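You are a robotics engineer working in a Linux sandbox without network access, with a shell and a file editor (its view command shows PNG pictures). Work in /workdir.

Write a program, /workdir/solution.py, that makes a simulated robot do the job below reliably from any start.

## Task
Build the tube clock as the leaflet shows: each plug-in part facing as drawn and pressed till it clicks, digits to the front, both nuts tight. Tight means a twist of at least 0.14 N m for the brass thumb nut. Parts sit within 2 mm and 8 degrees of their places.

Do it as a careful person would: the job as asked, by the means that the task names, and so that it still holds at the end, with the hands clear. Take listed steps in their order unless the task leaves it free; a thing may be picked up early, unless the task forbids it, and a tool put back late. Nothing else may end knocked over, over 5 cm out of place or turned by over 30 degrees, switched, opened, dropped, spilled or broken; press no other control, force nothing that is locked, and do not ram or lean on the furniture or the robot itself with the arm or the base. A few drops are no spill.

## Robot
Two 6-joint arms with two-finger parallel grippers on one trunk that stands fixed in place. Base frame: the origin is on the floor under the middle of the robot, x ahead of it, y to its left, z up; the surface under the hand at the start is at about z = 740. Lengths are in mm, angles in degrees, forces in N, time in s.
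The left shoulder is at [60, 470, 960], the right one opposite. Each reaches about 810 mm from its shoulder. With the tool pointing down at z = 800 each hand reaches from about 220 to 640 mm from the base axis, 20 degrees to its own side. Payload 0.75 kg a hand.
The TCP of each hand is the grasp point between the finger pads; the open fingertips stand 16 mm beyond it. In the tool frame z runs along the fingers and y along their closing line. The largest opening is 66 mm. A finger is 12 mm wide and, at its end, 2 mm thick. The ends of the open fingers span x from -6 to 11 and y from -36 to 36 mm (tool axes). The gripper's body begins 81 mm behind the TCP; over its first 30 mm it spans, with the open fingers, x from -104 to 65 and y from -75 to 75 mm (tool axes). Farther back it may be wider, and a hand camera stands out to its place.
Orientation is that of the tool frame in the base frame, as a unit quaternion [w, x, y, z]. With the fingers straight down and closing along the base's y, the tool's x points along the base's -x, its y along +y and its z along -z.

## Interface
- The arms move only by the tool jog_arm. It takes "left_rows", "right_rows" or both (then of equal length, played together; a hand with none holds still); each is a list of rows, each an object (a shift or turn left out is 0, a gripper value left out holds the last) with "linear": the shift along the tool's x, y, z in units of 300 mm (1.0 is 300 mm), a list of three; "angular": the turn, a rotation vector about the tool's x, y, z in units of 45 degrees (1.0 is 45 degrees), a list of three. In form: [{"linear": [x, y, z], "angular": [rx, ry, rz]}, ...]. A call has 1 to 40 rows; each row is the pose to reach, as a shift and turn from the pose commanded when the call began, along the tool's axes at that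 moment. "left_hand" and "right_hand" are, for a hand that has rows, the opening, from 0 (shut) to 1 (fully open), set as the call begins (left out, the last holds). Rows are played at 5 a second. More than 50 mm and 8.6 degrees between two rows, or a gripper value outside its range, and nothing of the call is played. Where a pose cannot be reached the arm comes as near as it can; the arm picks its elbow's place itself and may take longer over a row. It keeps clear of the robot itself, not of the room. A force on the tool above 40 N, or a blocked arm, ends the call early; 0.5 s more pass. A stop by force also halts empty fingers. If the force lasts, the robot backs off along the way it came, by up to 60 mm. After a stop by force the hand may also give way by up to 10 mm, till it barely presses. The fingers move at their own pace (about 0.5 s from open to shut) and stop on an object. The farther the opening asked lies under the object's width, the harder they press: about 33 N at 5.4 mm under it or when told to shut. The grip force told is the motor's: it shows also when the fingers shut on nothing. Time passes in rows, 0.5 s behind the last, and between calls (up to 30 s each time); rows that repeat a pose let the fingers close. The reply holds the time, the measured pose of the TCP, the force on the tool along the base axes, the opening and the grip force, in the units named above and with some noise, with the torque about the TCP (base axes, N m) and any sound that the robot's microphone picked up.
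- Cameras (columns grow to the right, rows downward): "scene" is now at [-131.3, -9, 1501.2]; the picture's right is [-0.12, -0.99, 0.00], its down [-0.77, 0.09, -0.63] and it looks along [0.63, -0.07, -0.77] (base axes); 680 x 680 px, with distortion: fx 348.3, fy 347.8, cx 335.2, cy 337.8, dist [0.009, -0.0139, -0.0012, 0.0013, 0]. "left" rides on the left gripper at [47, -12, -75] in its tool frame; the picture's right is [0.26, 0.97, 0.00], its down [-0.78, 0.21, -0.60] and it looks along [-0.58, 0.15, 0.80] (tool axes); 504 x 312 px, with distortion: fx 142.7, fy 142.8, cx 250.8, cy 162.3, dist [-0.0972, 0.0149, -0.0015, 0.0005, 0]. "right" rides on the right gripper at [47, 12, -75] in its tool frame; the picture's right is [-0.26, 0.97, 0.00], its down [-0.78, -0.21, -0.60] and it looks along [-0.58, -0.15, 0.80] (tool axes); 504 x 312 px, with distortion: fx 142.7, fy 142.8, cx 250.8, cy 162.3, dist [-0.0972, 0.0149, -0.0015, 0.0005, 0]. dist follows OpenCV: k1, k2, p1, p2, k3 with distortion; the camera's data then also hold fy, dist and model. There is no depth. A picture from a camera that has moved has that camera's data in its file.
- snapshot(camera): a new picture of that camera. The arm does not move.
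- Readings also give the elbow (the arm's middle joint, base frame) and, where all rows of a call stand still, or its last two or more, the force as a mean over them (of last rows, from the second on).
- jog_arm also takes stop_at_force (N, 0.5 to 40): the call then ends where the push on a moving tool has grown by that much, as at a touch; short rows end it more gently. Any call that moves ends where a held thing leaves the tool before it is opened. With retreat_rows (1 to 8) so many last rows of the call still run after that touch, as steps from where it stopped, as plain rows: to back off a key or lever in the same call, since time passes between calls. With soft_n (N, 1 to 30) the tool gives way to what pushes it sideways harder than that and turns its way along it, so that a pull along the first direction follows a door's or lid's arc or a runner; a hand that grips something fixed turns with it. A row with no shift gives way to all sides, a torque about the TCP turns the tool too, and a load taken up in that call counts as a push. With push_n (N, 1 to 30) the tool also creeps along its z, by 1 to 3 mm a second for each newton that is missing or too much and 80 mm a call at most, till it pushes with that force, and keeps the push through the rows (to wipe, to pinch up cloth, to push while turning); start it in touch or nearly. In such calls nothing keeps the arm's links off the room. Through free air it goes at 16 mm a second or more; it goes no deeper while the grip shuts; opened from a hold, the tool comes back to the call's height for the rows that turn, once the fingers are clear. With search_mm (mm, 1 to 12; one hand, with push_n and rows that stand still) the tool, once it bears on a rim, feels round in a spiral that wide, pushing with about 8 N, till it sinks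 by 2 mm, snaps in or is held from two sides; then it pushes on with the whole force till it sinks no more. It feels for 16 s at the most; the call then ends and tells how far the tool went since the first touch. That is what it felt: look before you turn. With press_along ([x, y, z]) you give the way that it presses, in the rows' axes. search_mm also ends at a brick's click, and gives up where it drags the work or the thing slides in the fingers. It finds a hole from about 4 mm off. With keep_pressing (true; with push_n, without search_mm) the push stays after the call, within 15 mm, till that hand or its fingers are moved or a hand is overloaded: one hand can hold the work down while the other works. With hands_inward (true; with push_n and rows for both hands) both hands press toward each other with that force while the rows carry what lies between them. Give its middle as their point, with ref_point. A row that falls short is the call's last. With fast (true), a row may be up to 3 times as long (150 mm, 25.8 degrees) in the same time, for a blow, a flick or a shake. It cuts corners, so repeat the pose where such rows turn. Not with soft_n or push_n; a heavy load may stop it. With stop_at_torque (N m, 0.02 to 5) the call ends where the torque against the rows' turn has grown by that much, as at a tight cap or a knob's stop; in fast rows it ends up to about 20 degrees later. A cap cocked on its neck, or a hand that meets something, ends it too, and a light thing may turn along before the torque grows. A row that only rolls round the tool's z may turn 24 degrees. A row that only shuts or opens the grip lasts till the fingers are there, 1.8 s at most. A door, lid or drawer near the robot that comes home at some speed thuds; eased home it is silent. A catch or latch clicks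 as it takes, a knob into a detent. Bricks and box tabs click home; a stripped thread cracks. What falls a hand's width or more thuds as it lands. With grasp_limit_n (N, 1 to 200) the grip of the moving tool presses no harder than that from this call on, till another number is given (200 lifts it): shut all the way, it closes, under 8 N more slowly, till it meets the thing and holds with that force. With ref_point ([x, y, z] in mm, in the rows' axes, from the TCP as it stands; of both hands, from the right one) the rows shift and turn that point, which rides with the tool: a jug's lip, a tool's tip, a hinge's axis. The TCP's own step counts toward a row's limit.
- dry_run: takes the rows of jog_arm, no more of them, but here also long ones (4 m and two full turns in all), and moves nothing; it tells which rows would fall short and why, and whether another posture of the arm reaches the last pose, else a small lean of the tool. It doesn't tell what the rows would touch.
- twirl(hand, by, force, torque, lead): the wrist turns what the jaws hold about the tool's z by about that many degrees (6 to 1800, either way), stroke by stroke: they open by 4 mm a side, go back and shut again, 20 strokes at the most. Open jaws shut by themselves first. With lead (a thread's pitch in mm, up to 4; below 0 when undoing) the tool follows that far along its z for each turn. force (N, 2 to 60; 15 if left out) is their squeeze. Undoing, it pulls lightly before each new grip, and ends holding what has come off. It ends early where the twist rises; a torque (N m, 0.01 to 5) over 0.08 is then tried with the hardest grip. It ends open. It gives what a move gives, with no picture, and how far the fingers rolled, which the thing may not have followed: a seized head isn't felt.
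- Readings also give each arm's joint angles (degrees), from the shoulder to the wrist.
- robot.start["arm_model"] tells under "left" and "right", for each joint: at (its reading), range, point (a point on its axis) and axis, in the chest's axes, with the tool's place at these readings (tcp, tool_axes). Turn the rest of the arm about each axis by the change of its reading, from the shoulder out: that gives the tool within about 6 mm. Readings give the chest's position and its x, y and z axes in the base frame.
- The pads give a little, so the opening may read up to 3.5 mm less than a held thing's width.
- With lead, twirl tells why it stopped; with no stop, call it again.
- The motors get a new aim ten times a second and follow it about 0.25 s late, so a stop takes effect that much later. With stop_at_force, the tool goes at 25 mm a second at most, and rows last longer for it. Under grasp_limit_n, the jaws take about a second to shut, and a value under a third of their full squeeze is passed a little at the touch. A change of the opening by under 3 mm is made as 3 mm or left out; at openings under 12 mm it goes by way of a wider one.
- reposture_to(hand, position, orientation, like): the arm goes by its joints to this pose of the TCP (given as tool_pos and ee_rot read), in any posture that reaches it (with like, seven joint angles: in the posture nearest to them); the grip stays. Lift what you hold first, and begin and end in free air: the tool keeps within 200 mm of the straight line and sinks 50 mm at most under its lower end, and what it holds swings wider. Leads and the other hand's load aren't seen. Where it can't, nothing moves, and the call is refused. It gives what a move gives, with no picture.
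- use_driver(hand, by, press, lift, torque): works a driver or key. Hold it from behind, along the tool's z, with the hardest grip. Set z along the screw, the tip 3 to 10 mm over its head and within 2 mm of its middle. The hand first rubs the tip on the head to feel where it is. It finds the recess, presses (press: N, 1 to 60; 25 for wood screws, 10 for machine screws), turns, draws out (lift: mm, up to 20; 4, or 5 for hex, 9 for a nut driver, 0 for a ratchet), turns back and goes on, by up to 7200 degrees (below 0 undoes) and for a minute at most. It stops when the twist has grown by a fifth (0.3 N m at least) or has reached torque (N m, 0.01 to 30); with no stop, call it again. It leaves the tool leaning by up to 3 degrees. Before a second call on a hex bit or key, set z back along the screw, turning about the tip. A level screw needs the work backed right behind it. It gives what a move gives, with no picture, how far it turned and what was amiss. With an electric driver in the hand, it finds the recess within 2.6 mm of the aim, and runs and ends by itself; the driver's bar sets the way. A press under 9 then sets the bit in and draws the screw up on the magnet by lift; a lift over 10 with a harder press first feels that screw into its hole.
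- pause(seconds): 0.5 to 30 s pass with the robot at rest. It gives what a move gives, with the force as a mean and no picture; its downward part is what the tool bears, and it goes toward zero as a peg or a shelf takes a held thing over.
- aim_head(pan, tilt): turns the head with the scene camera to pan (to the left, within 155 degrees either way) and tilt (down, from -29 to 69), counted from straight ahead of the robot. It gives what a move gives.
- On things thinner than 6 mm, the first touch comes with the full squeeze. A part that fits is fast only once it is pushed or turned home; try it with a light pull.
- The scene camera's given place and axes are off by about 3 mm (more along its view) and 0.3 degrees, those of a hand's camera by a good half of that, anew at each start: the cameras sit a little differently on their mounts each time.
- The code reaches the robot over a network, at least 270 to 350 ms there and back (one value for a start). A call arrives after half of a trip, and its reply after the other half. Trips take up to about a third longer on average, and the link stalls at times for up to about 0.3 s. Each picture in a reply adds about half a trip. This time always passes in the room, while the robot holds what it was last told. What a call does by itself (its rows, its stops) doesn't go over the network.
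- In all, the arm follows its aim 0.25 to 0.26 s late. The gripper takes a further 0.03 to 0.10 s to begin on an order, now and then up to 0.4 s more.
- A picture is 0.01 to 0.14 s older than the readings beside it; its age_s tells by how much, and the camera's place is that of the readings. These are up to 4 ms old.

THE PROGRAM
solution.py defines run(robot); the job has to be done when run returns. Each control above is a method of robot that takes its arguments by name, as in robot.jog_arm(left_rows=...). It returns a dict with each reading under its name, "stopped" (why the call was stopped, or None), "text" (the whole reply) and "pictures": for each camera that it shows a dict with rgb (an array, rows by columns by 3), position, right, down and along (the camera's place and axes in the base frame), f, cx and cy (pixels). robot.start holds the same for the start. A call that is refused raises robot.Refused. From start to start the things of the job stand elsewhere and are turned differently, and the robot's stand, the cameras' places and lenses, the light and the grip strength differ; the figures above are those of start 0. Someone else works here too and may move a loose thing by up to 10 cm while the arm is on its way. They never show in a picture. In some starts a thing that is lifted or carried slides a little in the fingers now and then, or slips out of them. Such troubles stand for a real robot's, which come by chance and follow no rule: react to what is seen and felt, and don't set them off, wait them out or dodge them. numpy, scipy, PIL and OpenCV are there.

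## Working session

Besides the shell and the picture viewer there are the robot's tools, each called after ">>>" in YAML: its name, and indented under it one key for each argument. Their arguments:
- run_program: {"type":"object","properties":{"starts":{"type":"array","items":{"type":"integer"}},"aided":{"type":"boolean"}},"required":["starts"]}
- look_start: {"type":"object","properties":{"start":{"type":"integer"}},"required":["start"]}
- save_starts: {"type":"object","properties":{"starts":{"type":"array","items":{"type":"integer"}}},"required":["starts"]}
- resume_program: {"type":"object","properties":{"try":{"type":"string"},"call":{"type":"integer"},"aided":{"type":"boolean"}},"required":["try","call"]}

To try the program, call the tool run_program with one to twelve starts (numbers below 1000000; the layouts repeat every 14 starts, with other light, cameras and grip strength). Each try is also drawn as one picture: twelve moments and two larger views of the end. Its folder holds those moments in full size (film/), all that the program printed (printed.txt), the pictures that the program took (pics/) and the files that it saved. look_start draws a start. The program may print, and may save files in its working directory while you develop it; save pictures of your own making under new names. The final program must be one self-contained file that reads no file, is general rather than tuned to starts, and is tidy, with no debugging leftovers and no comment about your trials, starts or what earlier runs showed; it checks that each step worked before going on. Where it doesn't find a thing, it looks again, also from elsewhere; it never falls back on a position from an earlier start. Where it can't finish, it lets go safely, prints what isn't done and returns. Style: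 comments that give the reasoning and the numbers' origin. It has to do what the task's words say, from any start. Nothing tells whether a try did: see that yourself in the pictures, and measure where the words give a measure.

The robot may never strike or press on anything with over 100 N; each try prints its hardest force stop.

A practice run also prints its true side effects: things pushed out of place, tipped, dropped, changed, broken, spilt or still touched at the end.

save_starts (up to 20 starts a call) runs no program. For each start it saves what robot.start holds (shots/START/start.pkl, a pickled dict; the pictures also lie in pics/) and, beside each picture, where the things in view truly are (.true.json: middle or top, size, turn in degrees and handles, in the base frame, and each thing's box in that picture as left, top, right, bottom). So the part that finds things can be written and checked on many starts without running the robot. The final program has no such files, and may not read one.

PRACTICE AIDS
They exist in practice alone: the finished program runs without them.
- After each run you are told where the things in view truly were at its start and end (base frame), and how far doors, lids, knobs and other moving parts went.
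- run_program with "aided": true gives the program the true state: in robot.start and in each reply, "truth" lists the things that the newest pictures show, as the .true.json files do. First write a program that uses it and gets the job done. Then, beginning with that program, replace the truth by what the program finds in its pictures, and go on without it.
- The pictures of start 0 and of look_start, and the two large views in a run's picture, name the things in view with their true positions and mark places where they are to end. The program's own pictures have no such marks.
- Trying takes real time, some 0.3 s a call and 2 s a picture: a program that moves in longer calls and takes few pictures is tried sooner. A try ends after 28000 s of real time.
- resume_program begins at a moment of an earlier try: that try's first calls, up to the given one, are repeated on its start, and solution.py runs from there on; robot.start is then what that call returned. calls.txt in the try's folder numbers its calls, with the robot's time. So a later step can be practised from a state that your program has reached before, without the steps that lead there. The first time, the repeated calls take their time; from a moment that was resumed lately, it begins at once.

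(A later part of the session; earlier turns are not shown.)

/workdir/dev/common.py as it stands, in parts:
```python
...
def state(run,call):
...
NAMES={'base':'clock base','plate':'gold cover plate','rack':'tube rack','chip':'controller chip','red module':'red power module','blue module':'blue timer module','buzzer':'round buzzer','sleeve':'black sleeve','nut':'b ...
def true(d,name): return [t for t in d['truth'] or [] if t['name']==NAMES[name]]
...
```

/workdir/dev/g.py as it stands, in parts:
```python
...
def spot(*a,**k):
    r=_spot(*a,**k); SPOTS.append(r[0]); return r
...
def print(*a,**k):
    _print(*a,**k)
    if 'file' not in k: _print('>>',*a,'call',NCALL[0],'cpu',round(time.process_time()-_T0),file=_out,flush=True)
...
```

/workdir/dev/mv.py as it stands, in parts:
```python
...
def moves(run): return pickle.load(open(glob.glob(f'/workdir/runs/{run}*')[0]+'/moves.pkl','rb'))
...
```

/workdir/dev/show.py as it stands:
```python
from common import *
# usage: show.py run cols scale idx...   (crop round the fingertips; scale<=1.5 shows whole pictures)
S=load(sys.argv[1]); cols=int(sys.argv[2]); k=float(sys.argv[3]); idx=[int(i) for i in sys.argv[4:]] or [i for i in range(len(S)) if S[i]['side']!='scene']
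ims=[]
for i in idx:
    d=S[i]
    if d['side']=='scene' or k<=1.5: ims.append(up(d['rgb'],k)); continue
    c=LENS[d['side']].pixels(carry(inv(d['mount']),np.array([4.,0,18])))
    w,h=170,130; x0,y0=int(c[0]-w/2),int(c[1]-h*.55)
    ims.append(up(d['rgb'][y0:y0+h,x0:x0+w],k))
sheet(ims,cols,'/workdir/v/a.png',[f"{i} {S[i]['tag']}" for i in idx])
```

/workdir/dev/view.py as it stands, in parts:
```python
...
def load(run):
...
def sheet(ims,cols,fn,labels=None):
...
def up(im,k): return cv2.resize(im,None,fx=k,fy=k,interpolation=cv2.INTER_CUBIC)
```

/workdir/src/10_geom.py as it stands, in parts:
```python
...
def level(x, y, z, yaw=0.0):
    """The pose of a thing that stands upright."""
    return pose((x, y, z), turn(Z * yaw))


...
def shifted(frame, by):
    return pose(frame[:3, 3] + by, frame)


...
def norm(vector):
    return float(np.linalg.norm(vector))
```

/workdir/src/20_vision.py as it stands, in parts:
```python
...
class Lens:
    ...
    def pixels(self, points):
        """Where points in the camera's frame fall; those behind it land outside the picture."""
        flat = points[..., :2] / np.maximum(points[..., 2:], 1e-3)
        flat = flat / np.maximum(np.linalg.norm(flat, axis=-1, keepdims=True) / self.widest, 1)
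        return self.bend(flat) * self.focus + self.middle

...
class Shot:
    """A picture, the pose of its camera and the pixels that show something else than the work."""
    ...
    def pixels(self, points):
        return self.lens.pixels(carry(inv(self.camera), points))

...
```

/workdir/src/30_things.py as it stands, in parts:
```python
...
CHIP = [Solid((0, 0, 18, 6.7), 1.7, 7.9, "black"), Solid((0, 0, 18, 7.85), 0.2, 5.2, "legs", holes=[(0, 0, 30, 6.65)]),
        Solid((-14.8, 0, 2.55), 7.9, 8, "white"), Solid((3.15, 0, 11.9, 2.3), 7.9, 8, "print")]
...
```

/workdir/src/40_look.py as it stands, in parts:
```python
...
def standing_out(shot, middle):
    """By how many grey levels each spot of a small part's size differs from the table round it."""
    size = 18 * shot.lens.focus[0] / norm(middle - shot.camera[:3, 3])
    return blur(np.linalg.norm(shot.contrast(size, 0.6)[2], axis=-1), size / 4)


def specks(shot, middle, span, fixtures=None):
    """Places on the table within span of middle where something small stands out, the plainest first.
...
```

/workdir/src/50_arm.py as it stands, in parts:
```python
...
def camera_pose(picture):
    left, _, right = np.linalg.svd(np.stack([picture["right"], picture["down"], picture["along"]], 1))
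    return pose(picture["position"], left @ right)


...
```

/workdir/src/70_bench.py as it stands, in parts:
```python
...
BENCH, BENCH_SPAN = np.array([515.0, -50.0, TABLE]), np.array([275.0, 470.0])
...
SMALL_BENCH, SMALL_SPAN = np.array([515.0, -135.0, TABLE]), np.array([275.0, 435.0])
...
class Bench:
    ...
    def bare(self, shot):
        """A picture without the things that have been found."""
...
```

```bash
cd /workdir; awk '/== blue module call 181/,/== recover call 328/' runs/055_start37/out.txt | cut -c1-170 | head -52; echo; awk '/== buzzer call 382/,/== recover call 502/' runs/055_start37/out.txt | cut -c1-170 | head -36
```

```text
== blue module call 181
  plan blue module [655.7 -409.4] 120.0 right lean -20 roll -0 w 18 to [317.8 -60.8] leeway 6.77 24.27
   loose #42 blue module 0.91 moved [-3.2 -2.9 -15.3] err [-0.6 3.6 -0.5] 0.7
  plan blue module [652.4 -412.4] 104.71 right lean 15 roll 0 w 18 to [317.8 -60.8] leeway 2.17 30.64
   loose #43 blue module 0.91 moved [0.9 -0.8 -1.0] err [0.4 2.8 -0.5] -0.3
   loose #44 blue module 0.88 moved [-0.4 0.2 -0.1] err [-0.1 3.0 -0.5] -0.4
   table right -0.21 err [-0.1 2.8 -0.7] -0.4
   gripped #45 0.89 moved [-1.0 -0.3 0.2 0.2] tip 4.38 err [0.2 1.9 -0.7] 0.4
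  took blue module open 17.1 grip 32.6 call 214
   held #46 1.0 err [-1.8 3.7 -1.3] 0.0 tilt 1
   held #47 1.0 err [-1.6 4.4 -1.2] 0.8
  land [0.0 0.0] 3 calls depth 3.11 at [1.2 -0.6]
  land [0.0 0.0] 8 calls depth 0.32 at [-0.4 0.7]
   press 4.0 F [0.1 1.4 5.8] moved [-0.0 -0.1 0.0] z 20.7
  land [0.0 0.0] 8 calls depth 0.22 at [0.1 -0.1]
   press 4.0 F [0.3 -0.1 4.3] moved [-0.1 -0.0 -0.1] z 20.7
   held #48 1.0 err [-1.8 1.5 2.2] -0.5
  land [0.6 0.0] 4 calls depth 0.02 at [-0.4 0.3]
   press 4.0 F [1.1 2.4 3.4] moved [-0.0 -0.0 -0.1] z 20.9
  land [-0.6 0.0] 9 calls depth -2.2 at [-1.1 0.7]
   press 4.0 F [-0.1 0.6 3.8] moved [-0.1 -0.2 -0.1] z 23.1
   held #49 1.0 err [-2.2 1.0 2.0] -0.3
  land [0.0 0.6] 3 calls depth -2.1 at [-1.0 0.8]
   press 4.0 F [1.6 1.8 4.3] moved [-0.2 -0.1 -0.0] z 23.1
  land [0.0 -0.6] 4 calls depth -2.21 at [-0.9 1.2]
   press 4.0 F [0.8 1.1 5.2] moved [-0.0 -0.0 -0.1] z 23.1
   held #50 1.0 err [-2.1 1.8 2.0] -0.5 tilt 1
  land [0.0 0.0] 1 calls depth -1.55 at [-0.6 0.5]
   press 4.0 F [0.1 0.1 4.4] moved [-0.1 -0.1 0.0] z 22.6
  land [1.1 0.0] 11 calls depth 0.5 at [-0.9 -0.2]
   press 4.0 F [-0.5 -0.9 5.4] moved [-0.0 -0.1 0.0] z 20.5
   held #51 1.0 err [-2.2 2.0 1.1] -0.2 tilt 3
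  land [-1.1 0.0] 4 calls depth -1.76 at [-1.9 0.3]
   press 4.0 F [-0.5 -0.3 3.5] moved [-0.1 -0.3 0.0] z 22.8
  land [0.6 0.6] 6 calls depth -1.68 at [-1.8 0.5]
   press 4.0 F [-0.5 -1.8 5.2] moved [-0.1 -0.1 0.1] z 22.7
   held #52 1.0 err [-2.0 1.9 2.0] -0.3 tilt 3
  land [-0.6 -0.6] 3 calls depth -1.57 at [-1.5 1.6]
   press 4.0 F [0.0 1.4 6.7] moved [-0.5 -0.6 -0.1] z 22.5
  land [0.6 -0.6] 7 calls depth 0.25 at [-0.5 -0.0]
   press 4.0 F [0.9 1.0 5.8] moved [0.0 0.1 -0.2] z 20.6
   held #53 1.0 err [-2.3 1.4 1.6] 0.2 tilt 3
  land [-0.6 0.6] 4 calls depth -1.45 at [-1.5 0.7]
   press 4.0 F [-0.9 0.2 5.7] moved [0.1 0.0 0.2] z 22.6
  land [0.0 0.0] 6 calls depth -1.62 at [-1.1 0.5]
   press 4.0 F [0.3 0.2 7.0] moved [-0.0 -0.0 -0.1] z 22.6
>> Trouble: the blue module does not go into its place. call 328 cpu 94
== recover call 328 last shot #53 last scores 0.81 0.82 0.82 0.83

== buzzer call 382
  plan buzzer [514.1 -117.5] 0.0 right lean 10 roll -0 w 12 to [314.5 -85.8] leeway 15.24 30.94
   loose #61 buzzer 0.98 moved [0.6 -2.1 -0.0] err [-2.3 2.4 -0.0]
   loose #62 buzzer 0.98 moved [0.1 0.6 0.0] err [-2.2 3.0 -0.0]
   table right -0.76 err [-1.8 3.3 -0.8]
   gripped #63 0.97 moved [-0.2 -0.1 0.0 0.0] tip 4.8 err [-0.9 3.7 -0.8]
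  took buzzer open 10.5 grip 33.3 call 394
   held #64 1.0 err [-1.4 3.3 -0.4]
   held #65 1.0 err [-1.9 3.0 -0.7]
  land [0.0 0.0] 1 calls depth 3.24 at [-1.7 -0.7]
  land [0.0 0.0] 8 calls depth 0.18 at [0.1 0.9]
   press 4.0 F [-0.7 -1.7 4.3] moved [-0.1 -0.3 0.0] z 20.8
  land [0.0 0.0] 8 calls depth 0.21 at [0.6 1.0]
   press 4.0 F [0.9 -0.5 4.9] moved [0.1 0.1 0.0] z 20.8
   held #66 1.0 err [-2.6 1.2 2.2]
  land [0.6 0.0] 4 calls depth -1.76 at [0.4 1.6]
   press 4.0 F [0.9 -0.3 5.1] moved [-0.0 0.0 0.0] z 22.8
  land [-0.6 0.0] 2 calls depth 0.3 at [0.2 0.2]
   press 4.0 F [0.7 0.3 7.0] moved [-0.0 -0.0 0.0] z 20.7
   held #67 1.0 err [-2.7 1.1 2.4] tilt 1
  land [0.0 0.6] 4 calls depth -1.72 at [0.8 0.9]
   press 4.0 F [0.8 1.1 3.2] moved [-0.1 0.0 -0.0] z 22.7
  land [0.0 -0.6] 4 calls depth 0.11 at [0.4 0.2]
   press 4.0 F [-0.5 -0.8 5.7] moved [0.1 0.1 -0.1] z 20.8
   held #68 1.0 err [-2.8 1.3 2.5]
  land [0.0 0.0] 4 calls depth -1.84 at [1.3 1.2]
   press 4.0 F [-0.2 2.1 3.7] moved [0.0 0.0 0.0] z 22.8
  land [1.1 0.0] 6 calls depth 0.09 at [0.2 0.3]
   press 4.0 F [2.2 2.9 6.1] moved [0.0 -0.1 -0.0] z 20.9
   held #69 1.0 err [-3.3 1.1 2.8] tilt 1
  land [-1.1 0.0] 13 calls depth -1.99 at [0.6 1.0]
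   press 4.0 F [0.6 0.4 3.1] moved [-0.3 -0.2 0.0] z 23.0
  land [0.6 0.6] 2 calls depth -1.85 at [0.3 0.7]
   press 4.0 F [0.5 -0.1 4.3] moved [0.0 0.0 0.0] z 22.9
   held #70 1.0 err [-2.7 1.6 2.2]
  land [-0.6 -0.6] 5 calls depth 0.11 at [0.1 -0.1]
```

```bash
cd /workdir; cat dev/stat.sh; for r in runs/055_start*; do echo $r; awk '/^== (chip|red|blue|buzzer)/{printf "\n  %s:", $2} /^== (sleeve|plate|nut|tube)/{exit} /^  land/{for(i=1;i<=NF;i++) if($i=="depth") printf " %s", $(i+1)} /press 4 /{printf "(%.1f)", 21-$NF} END{print ""}' $r/out.txt | cut -c1-150; done | grep -v '^$'
```

```text
#!/bin/bash
# landings for each part
for d in /workdir/runs/$1*; do echo -n "$(basename $d): "; awk '/^== (chip|red|blue|buzzer|sleeve|plate|nut|tube)/{if(n!="")printf "%s%d ",n,c; n=substr($2,1,2); c=0} /^  land/{c++} /^>> Trouble/{c+=100} /^== align/{exit} END{printf "%s%d\n",n,c}' $d/out.txt; done
runs/055_start28
  chip: -0.07 1.39
  red: 0.48 1.68
  blue: 0.42 1.01
  buzzer: 0.95 1.74
runs/055_start32
  chip: 0.74 2.2
  red: 0.91 1.78
  blue: 0.28 1.96
  buzzer: 1.23 1.54
runs/055_start34
  chip: -0.29 1.16 -0.09 2.15
  red: 0.29 1.22
  blue: 0.53 1.98
  buzzer: 1.4 1.91
runs/055_start35
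  chip: -0.06 1.84
  red: 0.21 0.88 2.34
  blue: 1.12 1.93
  buzzer: 1.5 1.85
runs/055_start36
  chip: -0.06 0.14 1.27
  red: -0.19 1.94
  blue: -0.67 2.06
  buzzer: -0.4 1.89
runs/055_start37
  chip:
  chip:
  chip: 1.21 1.1
  red: -0.22 1.7
  blue: 3.11 0.32 0.22 0.02 -2.2 -2.1 -2.21 -1.55 0.5 -1.76 -1.68 -1.57 0.25 -1.45 -1.62
  blue: 1.28 2.04
  buzzer: 3.24 0.18 0.21 -1.76 0.3 -1.72 0.11 -1.84 0.09 -1.99 -1.85 0.11 0.17 0.34 0.42
  buzzer: 1.58 1.6
runs/055_start38
  chip:
  chip: 0.56 1.13
  red: 0.39 2.1
  blue: -0.23 2.29
  buzzer: 1.05 1.66
runs/055_start39
  chip: 1.03 1.45
  red: 1.21 0.26
  blue: 0.49 0.99
  buzzer:
  buzzer:
  buzzer:
  buzzer:
  buzzer:
  buzzer:
  buzzer:
  buzzer:
  buzzer:
  buzzer:
  buzzer:
  buzzer:
runs/055_start40
  chip: -0.16 1.38
  red: -0.45 2.41
  blue: -0.66 0.91 1.92
  buzzer: 0.23 1.86
runs/055_start41
  chip: 1.74 0.35
  red:
  red:
  red:
  red:
  red:
  red:
  red:
  red:
  red:
  red:
  red:
  red:
```

```bash
cd /workdir; awk '/^== plate/{f=1} /^== nut/{exit} f' runs/055_start28/out.txt | cut -c1-200 | grep -v '^ line\|^survey' | head -70; for s in 34 38 40; do echo "--- $s"; grep -B6 -A9 'Trouble' runs/055_start$s/out.txt | cut -c1-200 | grep -v '^   \(press\|HEARD\)' | head -60; done
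```

```text
== plate call 360
  plan plate [604.8 -14.2] -89.38 right lean 20 roll -11 w 5 to [300.0 -24.5] leeway 3.12 19.66
   loose #62 plate 0.92 0.92 moved [3.2 1.4 0.2] err [3.0 0.2 -0.4] -0.2
   loose #63 plate 0.93 0.93 moved [0.1 0.2 -0.0] err [3.1 0.4 -0.5] -0.2
>> Trouble: a finger has come down on something. call 367 cpu 77
== recover call 367 last shot #63 last scores 0.93 0.93
== plate call 371
  plan plate [608.1 -12.6] -89.18 right lean 20 roll -11 w 5 to [300.0 -24.9] leeway 1.64 19.62
   loose #65 plate 0.92 0.92 moved [0.3 0.5 0.2] err [2.4 -0.1 -0.4] 0.0
   loose #66 plate 0.93 0.93 moved [0.3 0.0 -0.1] err [2.7 -0.1 -0.3] -0.1
>> Trouble: a finger has come down on something. call 379 cpu 79
== recover call 379 last shot #66 last scores 0.93 0.93
== plate call 383
  plan plate [608.7 -12.1] -89.1 right lean 20 roll -11 w 5 to [300.0 -24.9] leeway 1.33 19.64
   loose #68 plate 0.93 0.93 moved [0.2 0.3 0.2] err [2.9 0.2 -0.1] 0.1
   loose #69 plate 0.92 0.92 moved [-0.1 0.1 -0.0] err [2.8 0.3 -0.2] 0.1
>> Trouble: a finger has come down on something. call 389 cpu 82
== recover call 389 last shot #69 last scores 0.92 0.92
== plate call 393
  plan plate [606.1 -12.8] -88.78 right lean 20 roll -11 w 5 to [300.0 -24.9] leeway 2.27 19.61
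   loose #71 plate 0.92 0.92 moved [3.2 2.0 0.3] err [2.3 0.2 -0.6] -0.5
   loose #72 plate 0.92 0.92 moved [0.5 -0.1 -0.1] err [2.8 0.1 -0.1] -0.6
>> Trouble: a finger has come down on something. call 401 cpu 88
== recover call 401 last shot #72 last scores 0.92 0.92
== plate call 405
  plan plate [609.8 -10.9] -88.64 right lean 20 roll -11 w 5 to [300.0 -24.9] leeway 0.57 19.6
   loose #74 plate 0.92 0.92 moved [0.2 0.8 0.3] err [3.0 0.8 -0.3] -0.3
   loose #75 plate 0.93 0.93 moved [-0.0 -0.0 -0.0] err [3.0 0.8 -0.2] -0.4
>> Trouble: a finger has come down on something. call 413 cpu 91
== recover call 413 last shot #75 last scores 0.93 0.93
== plate call 417
  plan plate [610.0 -10.2] -88.36 right lean 20 roll -11 w 5 to [300.0 -24.9] leeway 0.23 19.63
   loose #77 plate 0.92 0.92 moved [0.6 0.4 0.2] err [3.6 0.2 0.0] -0.2
  plan plate [610.6 -9.8] -88.17 left lean 25 roll 11 w 5 to [300.0 -24.9] leeway 0.46 22.64
   loose #78 plate 0.88 0.88 moved [-0.7 -1.0 -0.0] err [2.9 -0.8 2.3] -0.2
   loose #79 plate 0.90 0.90 moved [-0.4 0.3 -0.0] err [2.5 -0.5 1.5] -0.2
>> Trouble: a finger has come down on something. call 429 cpu 95
== recover call 429 last shot #79 last scores 0.90 0.90
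== plate call 433
  plan plate [607.8 -12.4] -88.79 right lean 20 roll -11 w 5 to [300.0 -24.9] leeway 1.66 19.62
   loose #81 plate 0.92 0.92 moved [3.7 1.6 0.1] err [2.5 0.2 -0.3] 0.3
  plan plate [611.5 -10.8] -88.66 none
  plan plate [611.5 -10.8] -88.66 right lean 34 roll -10 w 14 to [440.0 100.0] leeway 3.56 10.42
   loose #82 plate 0.91 0.91 moved [0.0 -0.3 0.0] err [2.5 -0.1 -0.4] 0.4
   loose #83 plate 0.91 0.91 moved [0.0 0.2 -0.0] err [2.5 0.2 -0.3] 0.3
   gripped #84 0.36 moved [0.0 0.0 0.0 0.0] tip -3.52 err [6.6 -1.1 -0.4] -7.7
  took plate open 12.9 grip 23.4 call 447
  plan plate [442.2 102.8] -60.11 left lean -0 roll -0 w 5 to [300.0 -24.9] leeway 16.89 16.84
   loose #85 plate 0.89 0.89 moved [-3.9 -0.4 7.1] err [2.3 -0.6 1.3] 0.0
   loose #86 plate 0.91 0.91 moved [-0.3 -0.3 0.0] err [2.0 -0.9 1.6] 0.0
   call 483 stopped in row 1 (left hand): the force on the tool passed its l 
   gripped #87 0.91 moved [-1.6 -0.3 -0.1 -0.5] tip -0.02 err [3.0 -0.5 1.6] -0.4
  took plate open 4.0 grip 22.6 call 486
   held #88 0.87 moved [0.1 0.1 -0.2 0.7 -0.2 -0.0] err [1.5 -0.7 0.2] 0.4 tilt 1
   held #89 0.87 moved [0.0 0.0 -0.1 -0.0 -0.0 -0.0] err [2.1 -0.4 -0.3] -0.3 tilt 1
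  land [0.0 0.0] 6 calls depth 4.34 at [-0.8 -0.6 -0.8 -0.1]
  lower 6.5 depth 7.59 F [-1.7 3.7 -1.8]
   held #90 0.93 moved [-0.0 -0.0 0.1 0.1 0.3 -0.0] err [2.6 0.2 -0.3] 0.3
  lower 12.5 depth 13.18 F [0.7 -2.0 1.8]
  mounted #91 plate 0.95 [-0.0 -0.0 0.1 0.0 0.1 0.0] true err [1.8 -0.4 -0.8] 0.3
>> plate: in place call 505 cpu 113
--- 34
== tighten call 667
   call 683 stopped in row 23 (right hand): the torque grew by the amount as 
   call 691 stopped in row 6 (right hand): the torque grew by the amount ask 
>> nut: tight at 0.2 N m call 701 cpu 142
  nuts [(779.0, -106.0), (779.0, -108.0)]
== tighten call 701
>> Trouble: the base is not where it was. call 706 cpu 143
== recover call 706 last shot #102 last scores 0.81 0.75 0.48 0.32
 line 2519, in finish  line 2502, in build  line 2443, in tighten  line 2399, in grip_mounted  line 1744, in see_base
survey #103 base err [-0.1 -1.6 0.0] 0.2  rack err [-0.2 -1.7 0.0] 0.6
== tighten call 710
   base #104 0.43 0.93 moved [-0.7 -2.5 -1.3 -0.5] err [-0.8 -4.0 -1.3] -0.3
   base #105 0.76 0.98 moved [0.3 3.1 0.6 0.5] err [-0.3 -2.1 -0.6] 0.2
   call 725 stopped in row 33 (left hand): the torque grew by the amount ask 
   call 734 stopped in row 12 (left hand): the torque grew by the amount ask 
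>> nut: tight at 0.2 N m call 744 cpu 150
--- 38
   held #11 0.89 moved [0.1 0.1 -0.2 -0.3 -0.1 -0.1] err [3.9 6.0 0.2] 0.5 tilt 2
survey #12 base err [2.6 6.3 0.0] -0.1 slee [4.4 4.7 0.0]|slee [3.7 6.4 -0.0]|nut [1.1 7.2 0.0]|blue [2.5 5.4 -0.5] -4.0|buzz [1.9 5.8 0.0]|nut [4.2 7.2 0.0]|chip [3.7 5.5 0.0] 3.0|red  [1.3 6.6 0.0] 
learn left 10 blur 0.65 mount [-1.7 0.1 1.8] off [0.3 0.1 -0.1 0.9 0.8 4.6] stand [0.4 1.2 0.0] err [3.9 4.8 0.0] 0.1
learn right 7 blur 0.65 mount [2.2 1.6 -2.3] off [-0.2 -0.2 -0.3 2.1 -0.3 -2.5] stand [1.3 0.6 0.0] err [2.5 4.3 0.0] -0.1
== chip call 65
  plan chip [438.5 -56.5] 180.0 right lean 5 roll -0 w 16 to [315.6 35.3] leeway 13.54 14.82
>> Trouble: the chip is not where it was. call 68 cpu 53
== recover call 68 last shot #23 last scores -0.66 -2.68 -0.65 -1.52
 line 2376, in mount  line 2271, in fetch  line 1961, in take  line 1981, in approach  line 1781, in see_loose
survey #24 base err [2.4 4.3 0.0] -0.1 slee [4.2 2.7 0.0]|slee [3.5 4.3 -0.0]|nut [0.9 5.2 0.0]|blue [2.4 3.4 -0.5] -4.0|buzz [1.7 3.8 0.0]|nut [4.0 5.2 0.0]|red  [1.1 4.5 0.0] -4.0|plat [3.4 5.7 0.0]
== chip call 72
  examined #27 chip [405.7 -119.0] err [2.7 5.0 0.0] -0.2
  lies #27 chi 0.82 0.90 0.91 0.82 0.90 0.91 | upt 0.18 0.28 0.39 0.18 0.27 0.20 | fal 0.46 0.41 0.53 0.47 0.57 0.68 | fal 0.37 0.56 0.49 0.46 0.57 0.32
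  plan chip [405.7 -119.0] -142.19 right lean 5 roll -0 w 16 to [315.6 35.3] leeway 26.54 14.82
   loose #28 chip 0.83 moved [0.3 -0.0 -0.2] err [3.0 4.9 0.0] -0.4
   loose #29 chip 0.81 moved [-0.9 -1.2 0.6] err [2.1 3.8 0.0] 0.2
--- 40
   held #76 0.89 moved [0.1 -0.0 -0.1 -0.4 0.2 0.1] err [-3.1 -2.1 -0.3] 0.3
  lower 12.5 depth 13.19 F [-0.8 -0.1 -0.3]
  mounted #77 plate 0.91 [0.1 0.1 -0.1 -0.3 0.2 0.1] true err [-3.0 -1.7 -1.4] -0.8
>> plate: in place call 494 cpu 87
== nut call 494
  plan nut [603.0 -332.2] 0.0 right lean 5 roll -0 w 21.0 to [306.8 -114.6] leeway 14.07 36.98
>> Trouble: the nut is not where it was. call 497 cpu 97
== recover call 497 last shot #78 last scores 0.65 -2.34 -2.94
 line 2376, in mount  line 2271, in fetch  line 1961, in take  line 1981, in approach  line 1781, in see_loose
survey #79 base err [-2.1 -0.9 0.0] -0.6 nut [-1.4 -2.1 -0.0]|nut [-3.8 -3.6 -0.0] rack 
== nut call 501
  examined #82 nut [561.6 -292.4] err [-3.4 -0.4 -0.0]
  lies #82 nut 0.96 0.93 0.93 0.96 0.93 0.93 | upt 0.76 0.54 0.52 0.76 0.55 0.52 | fal 0.48 0.44 0.25 0.29 0.57 0.18
  plan nut [561.6 -292.4] -0.0 right lean -0 roll -0 w 21.0 to [307.6 -113.9] leeway 16.39 37.03
   loose #83 nut 0.95 moved [-0.4 -0.2 0.0] err [-3.8 -0.6 -0.0]
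   loose #84 nut 0.96 moved [0.7 0.2 0.0] err [-3.1 -0.5 -0.0]
--
   held #109 1.0 err [-3.5 -1.8 1.1]
  land [-0.8 -0.8] 5 calls depth -1.6 at [1.2 0.3]
  land [0.8 -0.8] 4 calls depth -1.67 at [0.8 1.2]
   held #110 1.0 err [-3.1 -2.4 1.2]
  land [-0.8 0.8] 2 calls depth -1.35 at [0.3 0.8]
  land [0.0 0.0] 6 calls depth -1.41 at [0.5 0.3]
>> Trouble: the nut does not go into its place. call 704 cpu 162
== recover call 704 last shot #110 last scores 0.82 0.84 0.81 0.83
 line 2498, in build  line 2381, in mount  line 2360, in slip_on  line 2094, in insert  line 2062, in pecks
survey #111 base err [-2.0 -0.8 0.0] -0.7 nut [-4.8 -3.5 0.0] rack 
== nut call 717
  examined #114 nut [516.7 -196.8] err [-3.3 -0.8 0.0]
  lies #114 nut 0.95 0.94 0.88 0.95 0.94 0.88 | upt 0.74 0.57 0.55 0.74 0.57 0.55 | fal 0.47 0.45 0.23 0.22 0.55 0.21
  plan nut [516.7 -196.8] 29.96 right lean 10 roll -0 w 21.0 to [307.3 75.8] leeway 22.55 12.83
   loose #115 nut 0.95 moved [-0.1 -0.5 -0.0] err [-3.4 -1.4 0.0]
   loose #116 nut 0.93 moved [0.4 0.2 0.0] err [-3.0 -1.2 0.0]
```

```bash
cd /workdir/dev; python show.py 055_start28 3 3 62 63 79 83 84 87; cat > t1.py <<'E'
from common import *
for k in range(14):
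    t=json.load(open(glob.glob(f'/workdir/shots/{k}/**/*scene*true.json',recursive=True)[0])); t=t['things'] if isinstance(t,dict) else t
    out=[]
    for a in t:
        if a['name'] in NAMES.values():
            c=np.array(a['centre'][:2]); d=min(norm(c-(60,470)),norm(c-(60,-470)))
            out.append((round(d),a['name'].split()[-2][:4]+a['name'].split()[-1][:3],c.astype(int).tolist(),a.get('yaw')))
    print(k,sorted(out)[::-1][:4])
E
python t1.py
```

```text
0 [(711, 'covepla', [605, -13], -89.0), (645, 'thumnut', [641, -191], -85.0), (630, 'digitub', [610, 163], -125.0), (614, 'digitub', [616, 209], -85.0)]
1 [(707, 'covepla', [624, 43], -94.0), (701, 'timemod', [738, -293], 67.0), (648, 'powemod', [535, -29], 82.0), (623, 'thumnut', [655, -287], 168.0)]
2 [(721, 'covepla', [632, 31], -77.0), (627, 'thumnut', [618, -185], -106.0), (604, 'digitub', [623, 250], -81.0), (601, 'powemod', [540, -108], 18.0)]
3 [(637, 'thumnut', [668, -280], -100.0), (623, 'digitub', [522, 52], -119.0), (595, 'covepla', [581, -183], -87.0), (594, 'digitub', [523, 98], -79.0)]
4 [(645, 'covepla', [585, -96], -102.0), (602, 'blacsle', [486, 45], 128.0), (579, 'powemod', [631, -372], 3.0), (550, 'thumnut', [561, -244], 4.0)]
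5 [(673, 'covepla', [590, -56], -125.0), (658, 'digitub', [617, 120], -107.0), (627, 'digitub', [608, 165], -67.0), (621, 'digitub', [566, 110], -54.0)]
6 [(683, 'covepla', [632, 96], -96.0), (668, 'thumnut', [654, -165], -142.0), (605, 'clocbas', [513, 69], -96.0), (591, 'powemod', [514, -91], 116.0)]
7 [(710, 'covepla', [659, 88], -99.0), (703, 'blacsle', [679, -136], 83.0), (656, 'thumnut', [629, -144], -69.0), (630, 'contchi', [676, -337], 146.0)]
8 [(694, 'covepla', [645, 97], -86.0), (689, 'timemod', [710, -240], 136.0), (679, 'blacsle', [570, 21], -92.0), (664, 'powemod', [649, -163], -78.0)]
9 [(686, 'thumnut', [659, -135], -87.0), (679, 'covepla', [591, 47], -91.0), (595, 'timemod', [653, -416], 104.0), (579, 'contchi', [451, 43], 74.0)]
10 [(668, 'covepla', [633, 127], -92.0), (661, 'blacsle', [569, -48], -155.0), (610, 'thumnut', [575, -144], 15.0), (606, 'thumnut', [606, -206], 125.0)]
11 [(702, 'covepla', [617, 42], -87.0), (687, 'thumnut', [640, -101], -55.0), (674, 'thumnut', [680, -206], 118.0), (665, 'blacsle', [643, -150], -6.0)]
12 [(710, 'blacsle', [753, -316], -13.0), (658, 'covepla', [553, -34], -68.0), (641, 'thumnut', [646, -211], -124.0), (580, 'digitub', [548, 156], -80.0)]
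13 [(703, 'powemod', [718, -222], -106.0), (679, 'covepla', [585, 39], -69.0), (632, 'thumnut', [578, -108], 135.0), (627, 'digitub', [663, 299], -119.0)]
```

View /workdir/v/a.png

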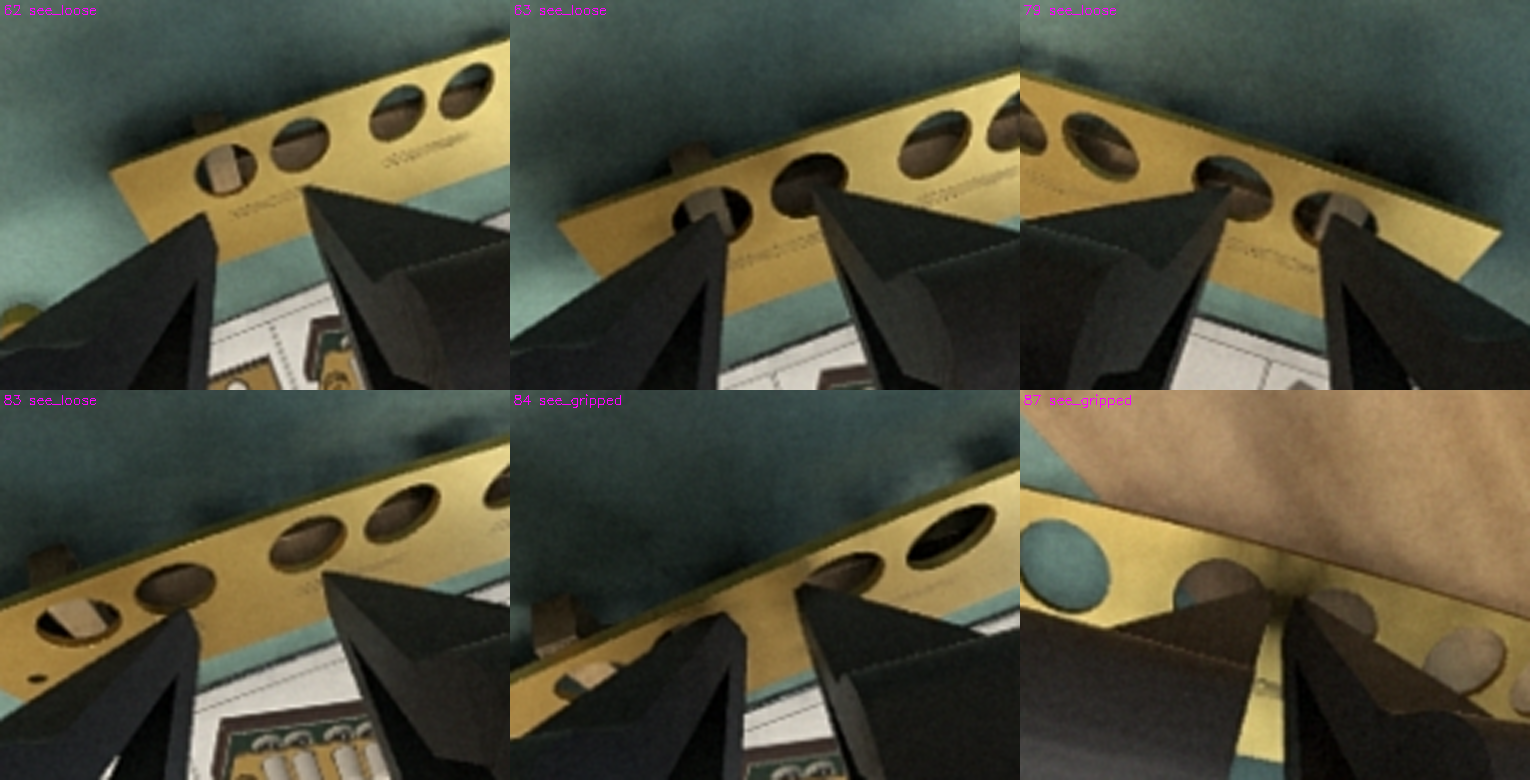

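```bash
cd /workdir; for r in runs/04[4-9]_* runs/05*; do awk -v r=$r '/^== plate/{f=1} /^== nut/{exit} f&&/plan plate/{p=$0} f&&/gripped/{g=$0} f&&/held/&&!h{h=$0} f&&/^  land/{n++} END{if(p!="") print substr(r,6), substr(p,13,75), "|", substr(g,12,10), substr(g,index(g,"tip")), "|", substr(h,9,70), n}' $r/out.txt 2>/dev/null; done | cut -c1-250; cd dev; cat > t1.py <<'E'
from common import *
rows=[]
for f in glob.glob('/workdir/runs/05*/moves.pkl'):
    for m in pickle.load(open(f,'rb')):
        if m[2][1]>62: rows.append((m[2][1],m[6][1],m[7][1],m[2][2]))
rows=np.array(rows); print(len(rows),rows.max(0),rows.min(0),rows.mean(0))
E
python t1.py
```

```text
051_start15  [620.0 41.6] -93.98 left lean 25 roll 11 w 14 to [299.8 -18.4] leeway 3.6  | #70 0.82 m tip -4.16 err [-2.9 1.7 -0.3] 0.3 tilt 1 | #71 0.82 moved [-0.3 0.0 -0.6 0.4 -0.8 -0.5] err [-3.3 1.2 -0.4] 0.4 t 1
051_start16  [635.8 32.9] -76.75 left lean 34 roll 10 w 14 to [297.8 -22.9] leeway 0.04 | #67 0.4 mo tip -2.96 err [4.5 4.5 0.1] 6.2 | #68 0.87 moved [2.6 -2.2 -1.1 3.2 -0.3 4.7] err [2.4 1.1 -0.4] 0.7 til 1
051_start17  [585.3 -182.7] -87.08 right lean 8 roll -0 w 5 to [344.5 34.2] leeway 11.2 | #68 0.91 m tip -3.89 err [3.1 1.4 -0.3] 0.1 | #69 0.85 moved [0.1 -0.0 -0.3 -0.2 -0.5 -0.0] err [3.0 2.5 0.6] -0.1 1
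051_start19  [595.0 -55.5] -124.85 right lean 15 roll -12 w 14 to [297.4 -20.7] leeway  | #71 0.9 mo tip -3.89 err [4.1 -0.3 0.9] -0.1 | #66 0.75 moved [-0.1 -0.1 -0.1 0.3 0.1 -0.3] err [3.4 0.8 -0.4] -0.8 t 1
055_start28  [442.2 102.8] -60.11 left lean -0 roll -0 w 5 to [300.0 -24.9] leeway 16.8 | #87 0.91 m tip -0.02 err [3.0 -0.5 1.6] -0.4 | #88 0.87 moved [0.1 0.1 -0.2 0.7 -0.2 -0.0] err [1.5 -0.7 0.2] 0.4 til 1
055_start32  [586.2 -92.7] -101.96 right lean 20 roll 0 w 5 to [299.0 -20.1] leeway 0.1 | #66 0.88 m tip -3.8 err [0.2 4.3 -0.6] 0.0 | #67 0.92 moved [0.1 -0.1 -0.2 -0.2 0.1 -0.1] err [-0.7 2.0 0.0] 0.3 1
055_start34  [631.1 95.0] -95.47 left lean 20 roll 6 w 14 to [298.1 -18.9] leeway 2.84  | #66 0.88 m tip -3.31 err [0.9 -0.5 -1.1] -0.4 | #67 0.9 moved [0.7 0.1 -1.0 0.2 0.2 0.0] err [0.2 -0.7 -0.1] -0.2 tilt 1
055_start35  [471.1 120.8] -89.73 left lean -0 roll -0 w 5 to [298.8 -18.9] leeway 16.6 | #71 0.66 m tip -3.74 err [-2.7 -1.1 2.3] -1.6 tilt 5 | #72 0.9 moved [-0.5 -0.0 2.2 -2.4 -0.0 -0.9] err [-2.6 -0.6 -1.0] 0.3  1
055_start36  [650.6 94.8] -86.06 left lean 20 roll 11 w 14 to [299.5 -19.6] leeway 1.01 | #73 0.85 m tip -3.37 err [6.2 -4.3 -0.5] -0.4 tilt 1 | #74 0.88 moved [0.6 0.3 -0.4 -0.1 -1.1 -0.4] err [5.0 -1.2 -0.1] -0.6  1
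055_start37  [585.9 52.3] -90.66 left lean 20 roll 0 w 14 to [298.4 -6.7] leeway 2.24 2 | #95 0.87 m tip -4.24 err [-2.8 3.1 -1.1] 0.5 | #96 0.89 moved [0.2 0.1 -0.2 -0.0 0.3 -0.1] err [-2.5 2.5 0.1] 0.4 til 1
055_start38  [636.4 132.7] -91.94 left lean 20 roll 0 w 14 to [298.2 -19.6] leeway 4.92 | #67 0.87 m tip -4.0 err [0.9 6.5 -0.8] -0.1 | #68 0.89 moved [0.2 -0.1 -0.3 -0.3 -0.4 -0.3] err [1.1 4.2 -0.9] 0.5 t 1
055_start40  [550.9 -34.7] -68.43 right lean 20 roll 0 w 5 to [302.1 -15.1] leeway 5.0  | #73 0.87 m tip -2.0 err [-1.1 -0.0 -1.6] -0.4 | #74 0.89 moved [0.9 0.1 -1.4 -0.0 -0.0 -0.0] err [-2.5 -1.8 -1.0] -0.5 1
229 [67.9   1.82  1.1  53.78] [62.01 -2.54  0.4  18.2 ] [64.93 -0.84  0.81 40.03]
```

```bash
cd /workdir; awk '/^== nut/{n++} n==3' runs/055_start40/out.txt | cut -c1-170 | head -42; cat dev/p9.py
```

```text
== nut call 618
  examined #99 nut [644.3 -211.1] err [-1.7 -0.1 -0.0]
  lies #99 nut 0.95 0.89 0.95 0.95 0.89 0.95 | upt 0.65 0.43 0.52 0.65 0.43 0.51 | fal 0.42 0.36 0.14 0.28 0.52 0.27
  plan nut [644.3 -211.1] 0.0 right lean 25 roll -0 w 21.0 to [306.8 75.3] leeway 10.0 22.57
   loose #100 nut 0.93 moved [-0.1 -0.5 0.0] err [-1.8 -0.6 -0.0]
   loose #101 nut 0.94 moved [-0.1 0.1 0.0] err [-1.9 -0.5 -0.0]
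   table right 2.08 err [-3.9 -0.7 2.1]
   gripped #102 0.91 moved [0.3 0.3 -0.1 -0.0] tip 1.63 err [-4.2 -0.7 2.1]
  took nut open 19.0 grip 33.4 call 641
   held #103 1.0 err [-3.6 -1.6 1.2] tilt 1
   held #104 1.0 err [-2.9 -2.6 1.2]
  land [0.0 0.0] 4 calls depth -1.71 at [0.2 -0.9]
  land [0.0 0.0] 7 calls depth -1.81 at [1.3 0.0]
   held #105 1.0 err [-3.2 -2.2 1.1] tilt 1
  land [0.8 0.0] 2 calls depth -0.36 at [-0.5 -0.4]
  land [-0.8 0.0] 6 calls depth -1.35 at [1.4 0.1]
   held #106 1.0 err [-3.2 -2.5 0.9] tilt 1
  land [0.0 0.8] 2 calls depth -1.64 at [1.0 -0.1]
  land [0.0 -0.8] 3 calls depth -1.37 at [1.2 0.3]
   held #107 1.0 err [-3.2 -2.2 0.8] tilt 1
  land [0.0 0.0] 1 calls depth -1.47 at [1.0 0.7]
  land [1.7 0.0] 4 calls depth -0.21 at [-0.2 0.3]
   held #108 1.0 err [-3.2 -2.1 1.0]
  land [-1.7 0.0] 2 calls depth -1.52 at [1.4 0.1]
  land [0.8 0.8] 2 calls depth -1.55 at [1.3 0.3]
   held #109 1.0 err [-3.5 -1.8 1.1]
  land [-0.8 -0.8] 5 calls depth -1.6 at [1.2 0.3]
  land [0.8 -0.8] 4 calls depth -1.67 at [0.8 1.2]
   held #110 1.0 err [-3.1 -2.4 1.2]
  land [-0.8 0.8] 2 calls depth -1.35 at [0.3 0.8]
  land [0.0 0.0] 6 calls depth -1.41 at [0.5 0.3]
>> Trouble: the nut does not go into its place. call 704 cpu 162
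== recover call 704 last shot #110 last scores 0.82 0.84 0.81 0.83
 line 2498, in build  line 2381, in mount  line 2360, in slip_on  line 2094, in insert  line 2062, in pecks
survey #111 base err [-2.0 -0.8 0.0] -0.7 nut [-4.8 -3.5 0.0] rack 
from common import *
import types,time
class R:
    def __init__(s,i): s.start=start(i)
def sim(i,WP):
    global WORK_PLACE
    job=Job(R(i)); b=job.bench
    for a in job.arms: a.views=[0]*4
    d=json.load(open(f'/workdir/shots/{i}/pics/000_scene.true.json')); d=d['things'] if isinstance(d,dict) else d
    N={v:k for k,v in NAMES.items()}
    tubes=[t for t in d if t['name']=='digit tube']; c=np.mean([t['centre'] for t in tubes],0)
    P=np.array([t['centre'][:2] for t in tubes])-c[:2]; ax=np.linalg.svd(P)[2][0]; b.rack=level(c[0],c[1],740,np.degrees(np.arctan2(ax[1],ax[0])))
    for t in d:
        n=N.get(t['name'])
        if n in (None,'rack'): continue
        F=level(*t['centre'][:2],740+{'plate':12,'tube':5}.get(n,0),t['yaw'])
        if n=='base': b.base=F
        else: b.loose.append(Thing(KINDS[n],F,n=='tube'))
        if n=='plate': b.rest=upright(F,740)
    out=[]
    off=gap(b.base,WP)
    if norm(off[:2])>90 or off[0]+WP[0,3]>390 or abs(off[5])>12 or job.in_the_way(b.base):
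        hem=job.in_the_way(b.base)
        def cost(place):
            off=gap(place,WP); return 0.2*abs(off[0])+0.15*abs(off[1])+0.2*abs(off[5])+sum(100 if t in hem or t.racked or t.kind.large else 12 for t in job.in_the_way(place))
        place=min((nudged(WP,(x,y,0,0,0,yaw)) for x in range(0,61,15) for y in range(-40,61,20) for yaw in (0,-10,10)),key=cost)
        for t in job.in_the_way(place):
            if t not in hem:
                out.append('clear '+t.kind.name[:4]); t.frame=job.spare_places(t,place)[0][1]
        if plan(job.arms,Thing(KINDS['base'],b.base),[(0,place)],b.boxes(Thing(KINDS['base'],b.base)),False,0) is None: out.append('NOBASE')
        b.base=place
    out.insert(0,f'{b.base[0,3]:.0f},{b.base[1,3]:.0f},{yaw_of(b.base):.0f}'); leans=[]
    for name,seats in STEPS:
        for _ in seats:
            if not b.of_kind(name): continue
            t=min(b.of_kind(name),key=lambda t:t.frame[0,3])
            for k in range(4):
                r=plan(job.arms,t,[(job.seat_cost(name,s),b.base@s@level(0,0,0,y)) for s in b.wanted(name) for y in (ALL_ROUND if t.kind.round else [0])],b.boxes(t),False,0)
                if r: break
                out.append(name[:4]); r2=plan(job.arms,t,job.spare_places(t,b.base,k==1),b.boxes(t),True,0)
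                if r2 is None: out.append('STUCK'); break
                t.frame=r2[2]
            if r is None: out.append('FAIL'); b.loose.remove(t); continue
            if name=='plate': out.append('P%.0f/%.0f'%(room_around(carry(r[2]@r[1].tool,hand_points(10)),[DECK]),tilt_of(r[1].tool@pose(axes=TOOL_DOWN))))
            b.loose.remove(t); job.book(t,inv(b.base)@r[2],(inv(b.base)@r[2])[2,3])
    return out
for x in map(int,sys.argv[1:]):
    for i in (1,8,12,13):
        print(x,i,*sim(i,level(x,-20,740,-90)),flush=True)
```

```bash
cd /workdir/dev; cat > t1.py <<'E'
from common import *
S=load('055_start37')
job=state('055_start37',67); b=job.bench
d=S[12]; 
sh=Shot(d['rgb'],b.lens,shifted(camera_pose(d['picture']),b.amiss))
bs=b.bare(sh)
p=np.array([448,45.8,740.]); c=sh.pixels(p); print(c, [round(spot(bs,CHIP,level(*p,y),3)[0],2) for y in (54,72,90,252)])
P=specks(bs,SMALL_BENCH,SMALL_SPAN); print([(i,q) for i,q in enumerate(P) if norm(q-p)<40])
x,y=c.astype(int)
sheet([up(sh.image[y-25:y+25,x-35:x+35],8),up(np.dstack([standing_out(bs,BENCH)*3]*3)[y-25:y+25,x-35:x+35],8)],2,'/workdir/v/a.png',['a','b'])
E
python t1.py
```

```text
[329.57 395.49] [0.33, 0.53, 0.35, 0.29]
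[(28, array([445.3 ,  44.36, 740.  ])), (30, array([448.3 ,  55.84, 740.  ]))]
```

View /workdir/v/a.png

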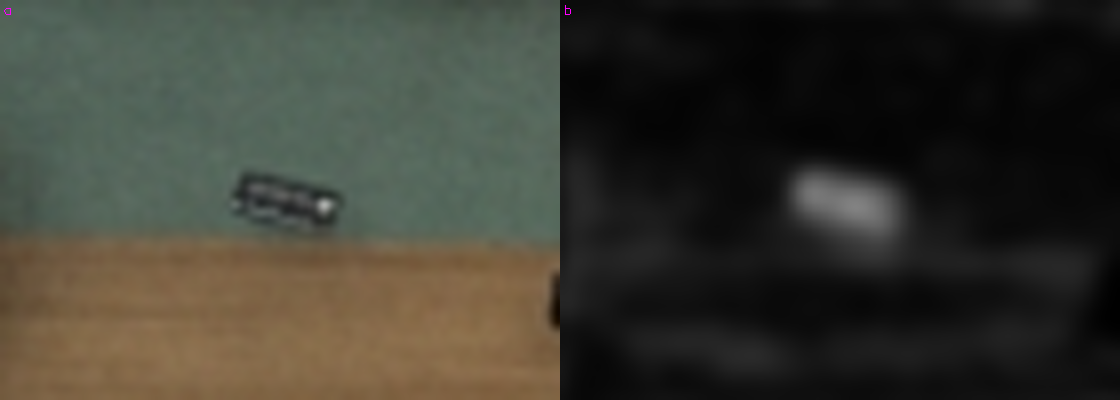

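>>> save_starts:
  starts: [700,701,702,703,704,705,706,707,708,709,710,711,712,713]

```text
shots/700: start.pkl, pics/000_scene.true.json, pics/000_right.true.json, pics/000_left.true.json
shots/701: start.pkl, pics/000_scene.true.json, pics/000_right.true.json, pics/000_left.true.json
shots/702: start.pkl, pics/000_scene.true.json, pics/000_right.true.json, pics/000_left.true.json
shots/703: start.pkl, pics/000_scene.true.json, pics/000_right.true.json, pics/000_left.true.json
shots/704: start.pkl, pics/000_scene.true.json, pics/000_right.true.json, pics/000_left.true.json
shots/705: start.pkl, pics/000_scene.true.json, pics/000_right.true.json, pics/000_left.true.json
shots/706: start.pkl, pics/000_scene.true.json, pics/000_right.true.json, pics/000_left.true.json
shots/707: start.pkl, pics/000_scene.true.json, pics/000_right.true.json, pics/000_left.true.json
shots/708: start.pkl, pics/000_scene.true.json, pics/000_right.true.json, pics/000_left.true.json
shots/709: start.pkl, pics/000_scene.true.json, pics/000_right.true.json, pics/000_left.true.json
shots/710: start.pkl, pics/000_scene.true.json, pics/000_right.true.json, pics/000_left.true.json
shots/711: start.pkl, pics/000_scene.true.json, pics/000_right.true.json, pics/000_left.true.json
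shots/712: start.pkl, pics/000_scene.true.json, pics/000_right.true.json, pics/000_left.true.json
shots/713: start.pkl, pics/000_scene.true.json, pics/000_right.true.json, pics/000_left.true.json
```

```bash
cd /workdir; ls runs | awk -F_ '{print $1}' | uniq | tr '\n' ' '; ls -d runs/*/log.pkl | wc -l; ls -d runs/*/state3.pkl; cat dev/view.py | head -30
```

```text
002 003 004 005 006 007 008 009 010 011 012 013 014 015 016 017 018 019 020 021 022 023 024 025 026 027 028 029 030 031 032 033 034 035 036 037 038 039 040 041 042 043 044 045 046 047 048 049 050 051 052 053 054 055 91
runs/041_start2/state3.pkl
runs/041_start5/state3.pkl
runs/043_start14/state3.pkl
runs/043_start15/state3.pkl
runs/043_start16/state3.pkl
runs/043_start17/state3.pkl
runs/043_start18/state3.pkl
runs/043_start19/state3.pkl
runs/043_start20/state3.pkl
runs/043_start21/state3.pkl
runs/043_start22/state3.pkl
runs/043_start23/state3.pkl
runs/043_start24/state3.pkl
runs/043_start25/state3.pkl
runs/048_start15/state3.pkl
runs/048_start23/state3.pkl
runs/051_start15/state3.pkl
runs/051_start16/state3.pkl
runs/051_start17/state3.pkl
runs/051_start19/state3.pkl
runs/055_start28/state3.pkl
runs/055_start32/state3.pkl
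runs/055_start34/state3.pkl
runs/055_start35/state3.pkl
runs/055_start36/state3.pkl
runs/055_start37/state3.pkl
runs/055_start38/state3.pkl
runs/055_start39/state3.pkl
runs/055_start40/state3.pkl
runs/055_start41/state3.pkl
import sys; sys.path.insert(0,'/workdir/dev')
import numpy as np, cv2, pickle
from PIL import Image, ImageDraw
def load(run):
    import glob
    d=glob.glob(f'/workdir/runs/{run}*')[0]
    S=pickle.load(open(d+'/log.pkl','rb'))
    if S and 'rgb' not in S[0]:
        import os
        F=sorted([f for f in glob.glob(d+'/pics/*.png') if not os.path.basename(f).startswith('000')],key=lambda f:int(os.path.basename(f).split('_')[0]))
        S=[Lazy(s,file=f) for s,f in zip(S,F[len(F)-len(S):] if len(F)>len(S) else F)]
    return S
class Lazy(dict):
    def __missing__(self,k):
        if k=='rgb': return np.array(Image.open(self['file']).convert('RGB'))
        raise KeyError(k)
def sheet(ims,cols,fn,labels=None):
    w=max(i.shape[1] for i in ims); h=max(i.shape[0] for i in ims); rows=-(-len(ims)//cols)
    W=np.zeros((rows*h,cols*w,3),np.uint8)
    for k,i in enumerate(ims):
        i=np.ascontiguousarray(np.clip(i,0,255).astype(np.uint8))
        if i.ndim==2: i=np.dstack([i]*3)
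        if labels: cv2.putText(i,str(labels[k]),(3,14),0,.45,(255,0,255),1)
        W[k//cols*h:k//cols*h+i.shape[0],k%cols*w:k%cols*w+i.shape[1]]=i
    Image.fromarray(W).save(fn)
def up(im,k): return cv2.resize(im,None,fx=k,fy=k,interpolation=cv2.INTER_CUBIC)
```

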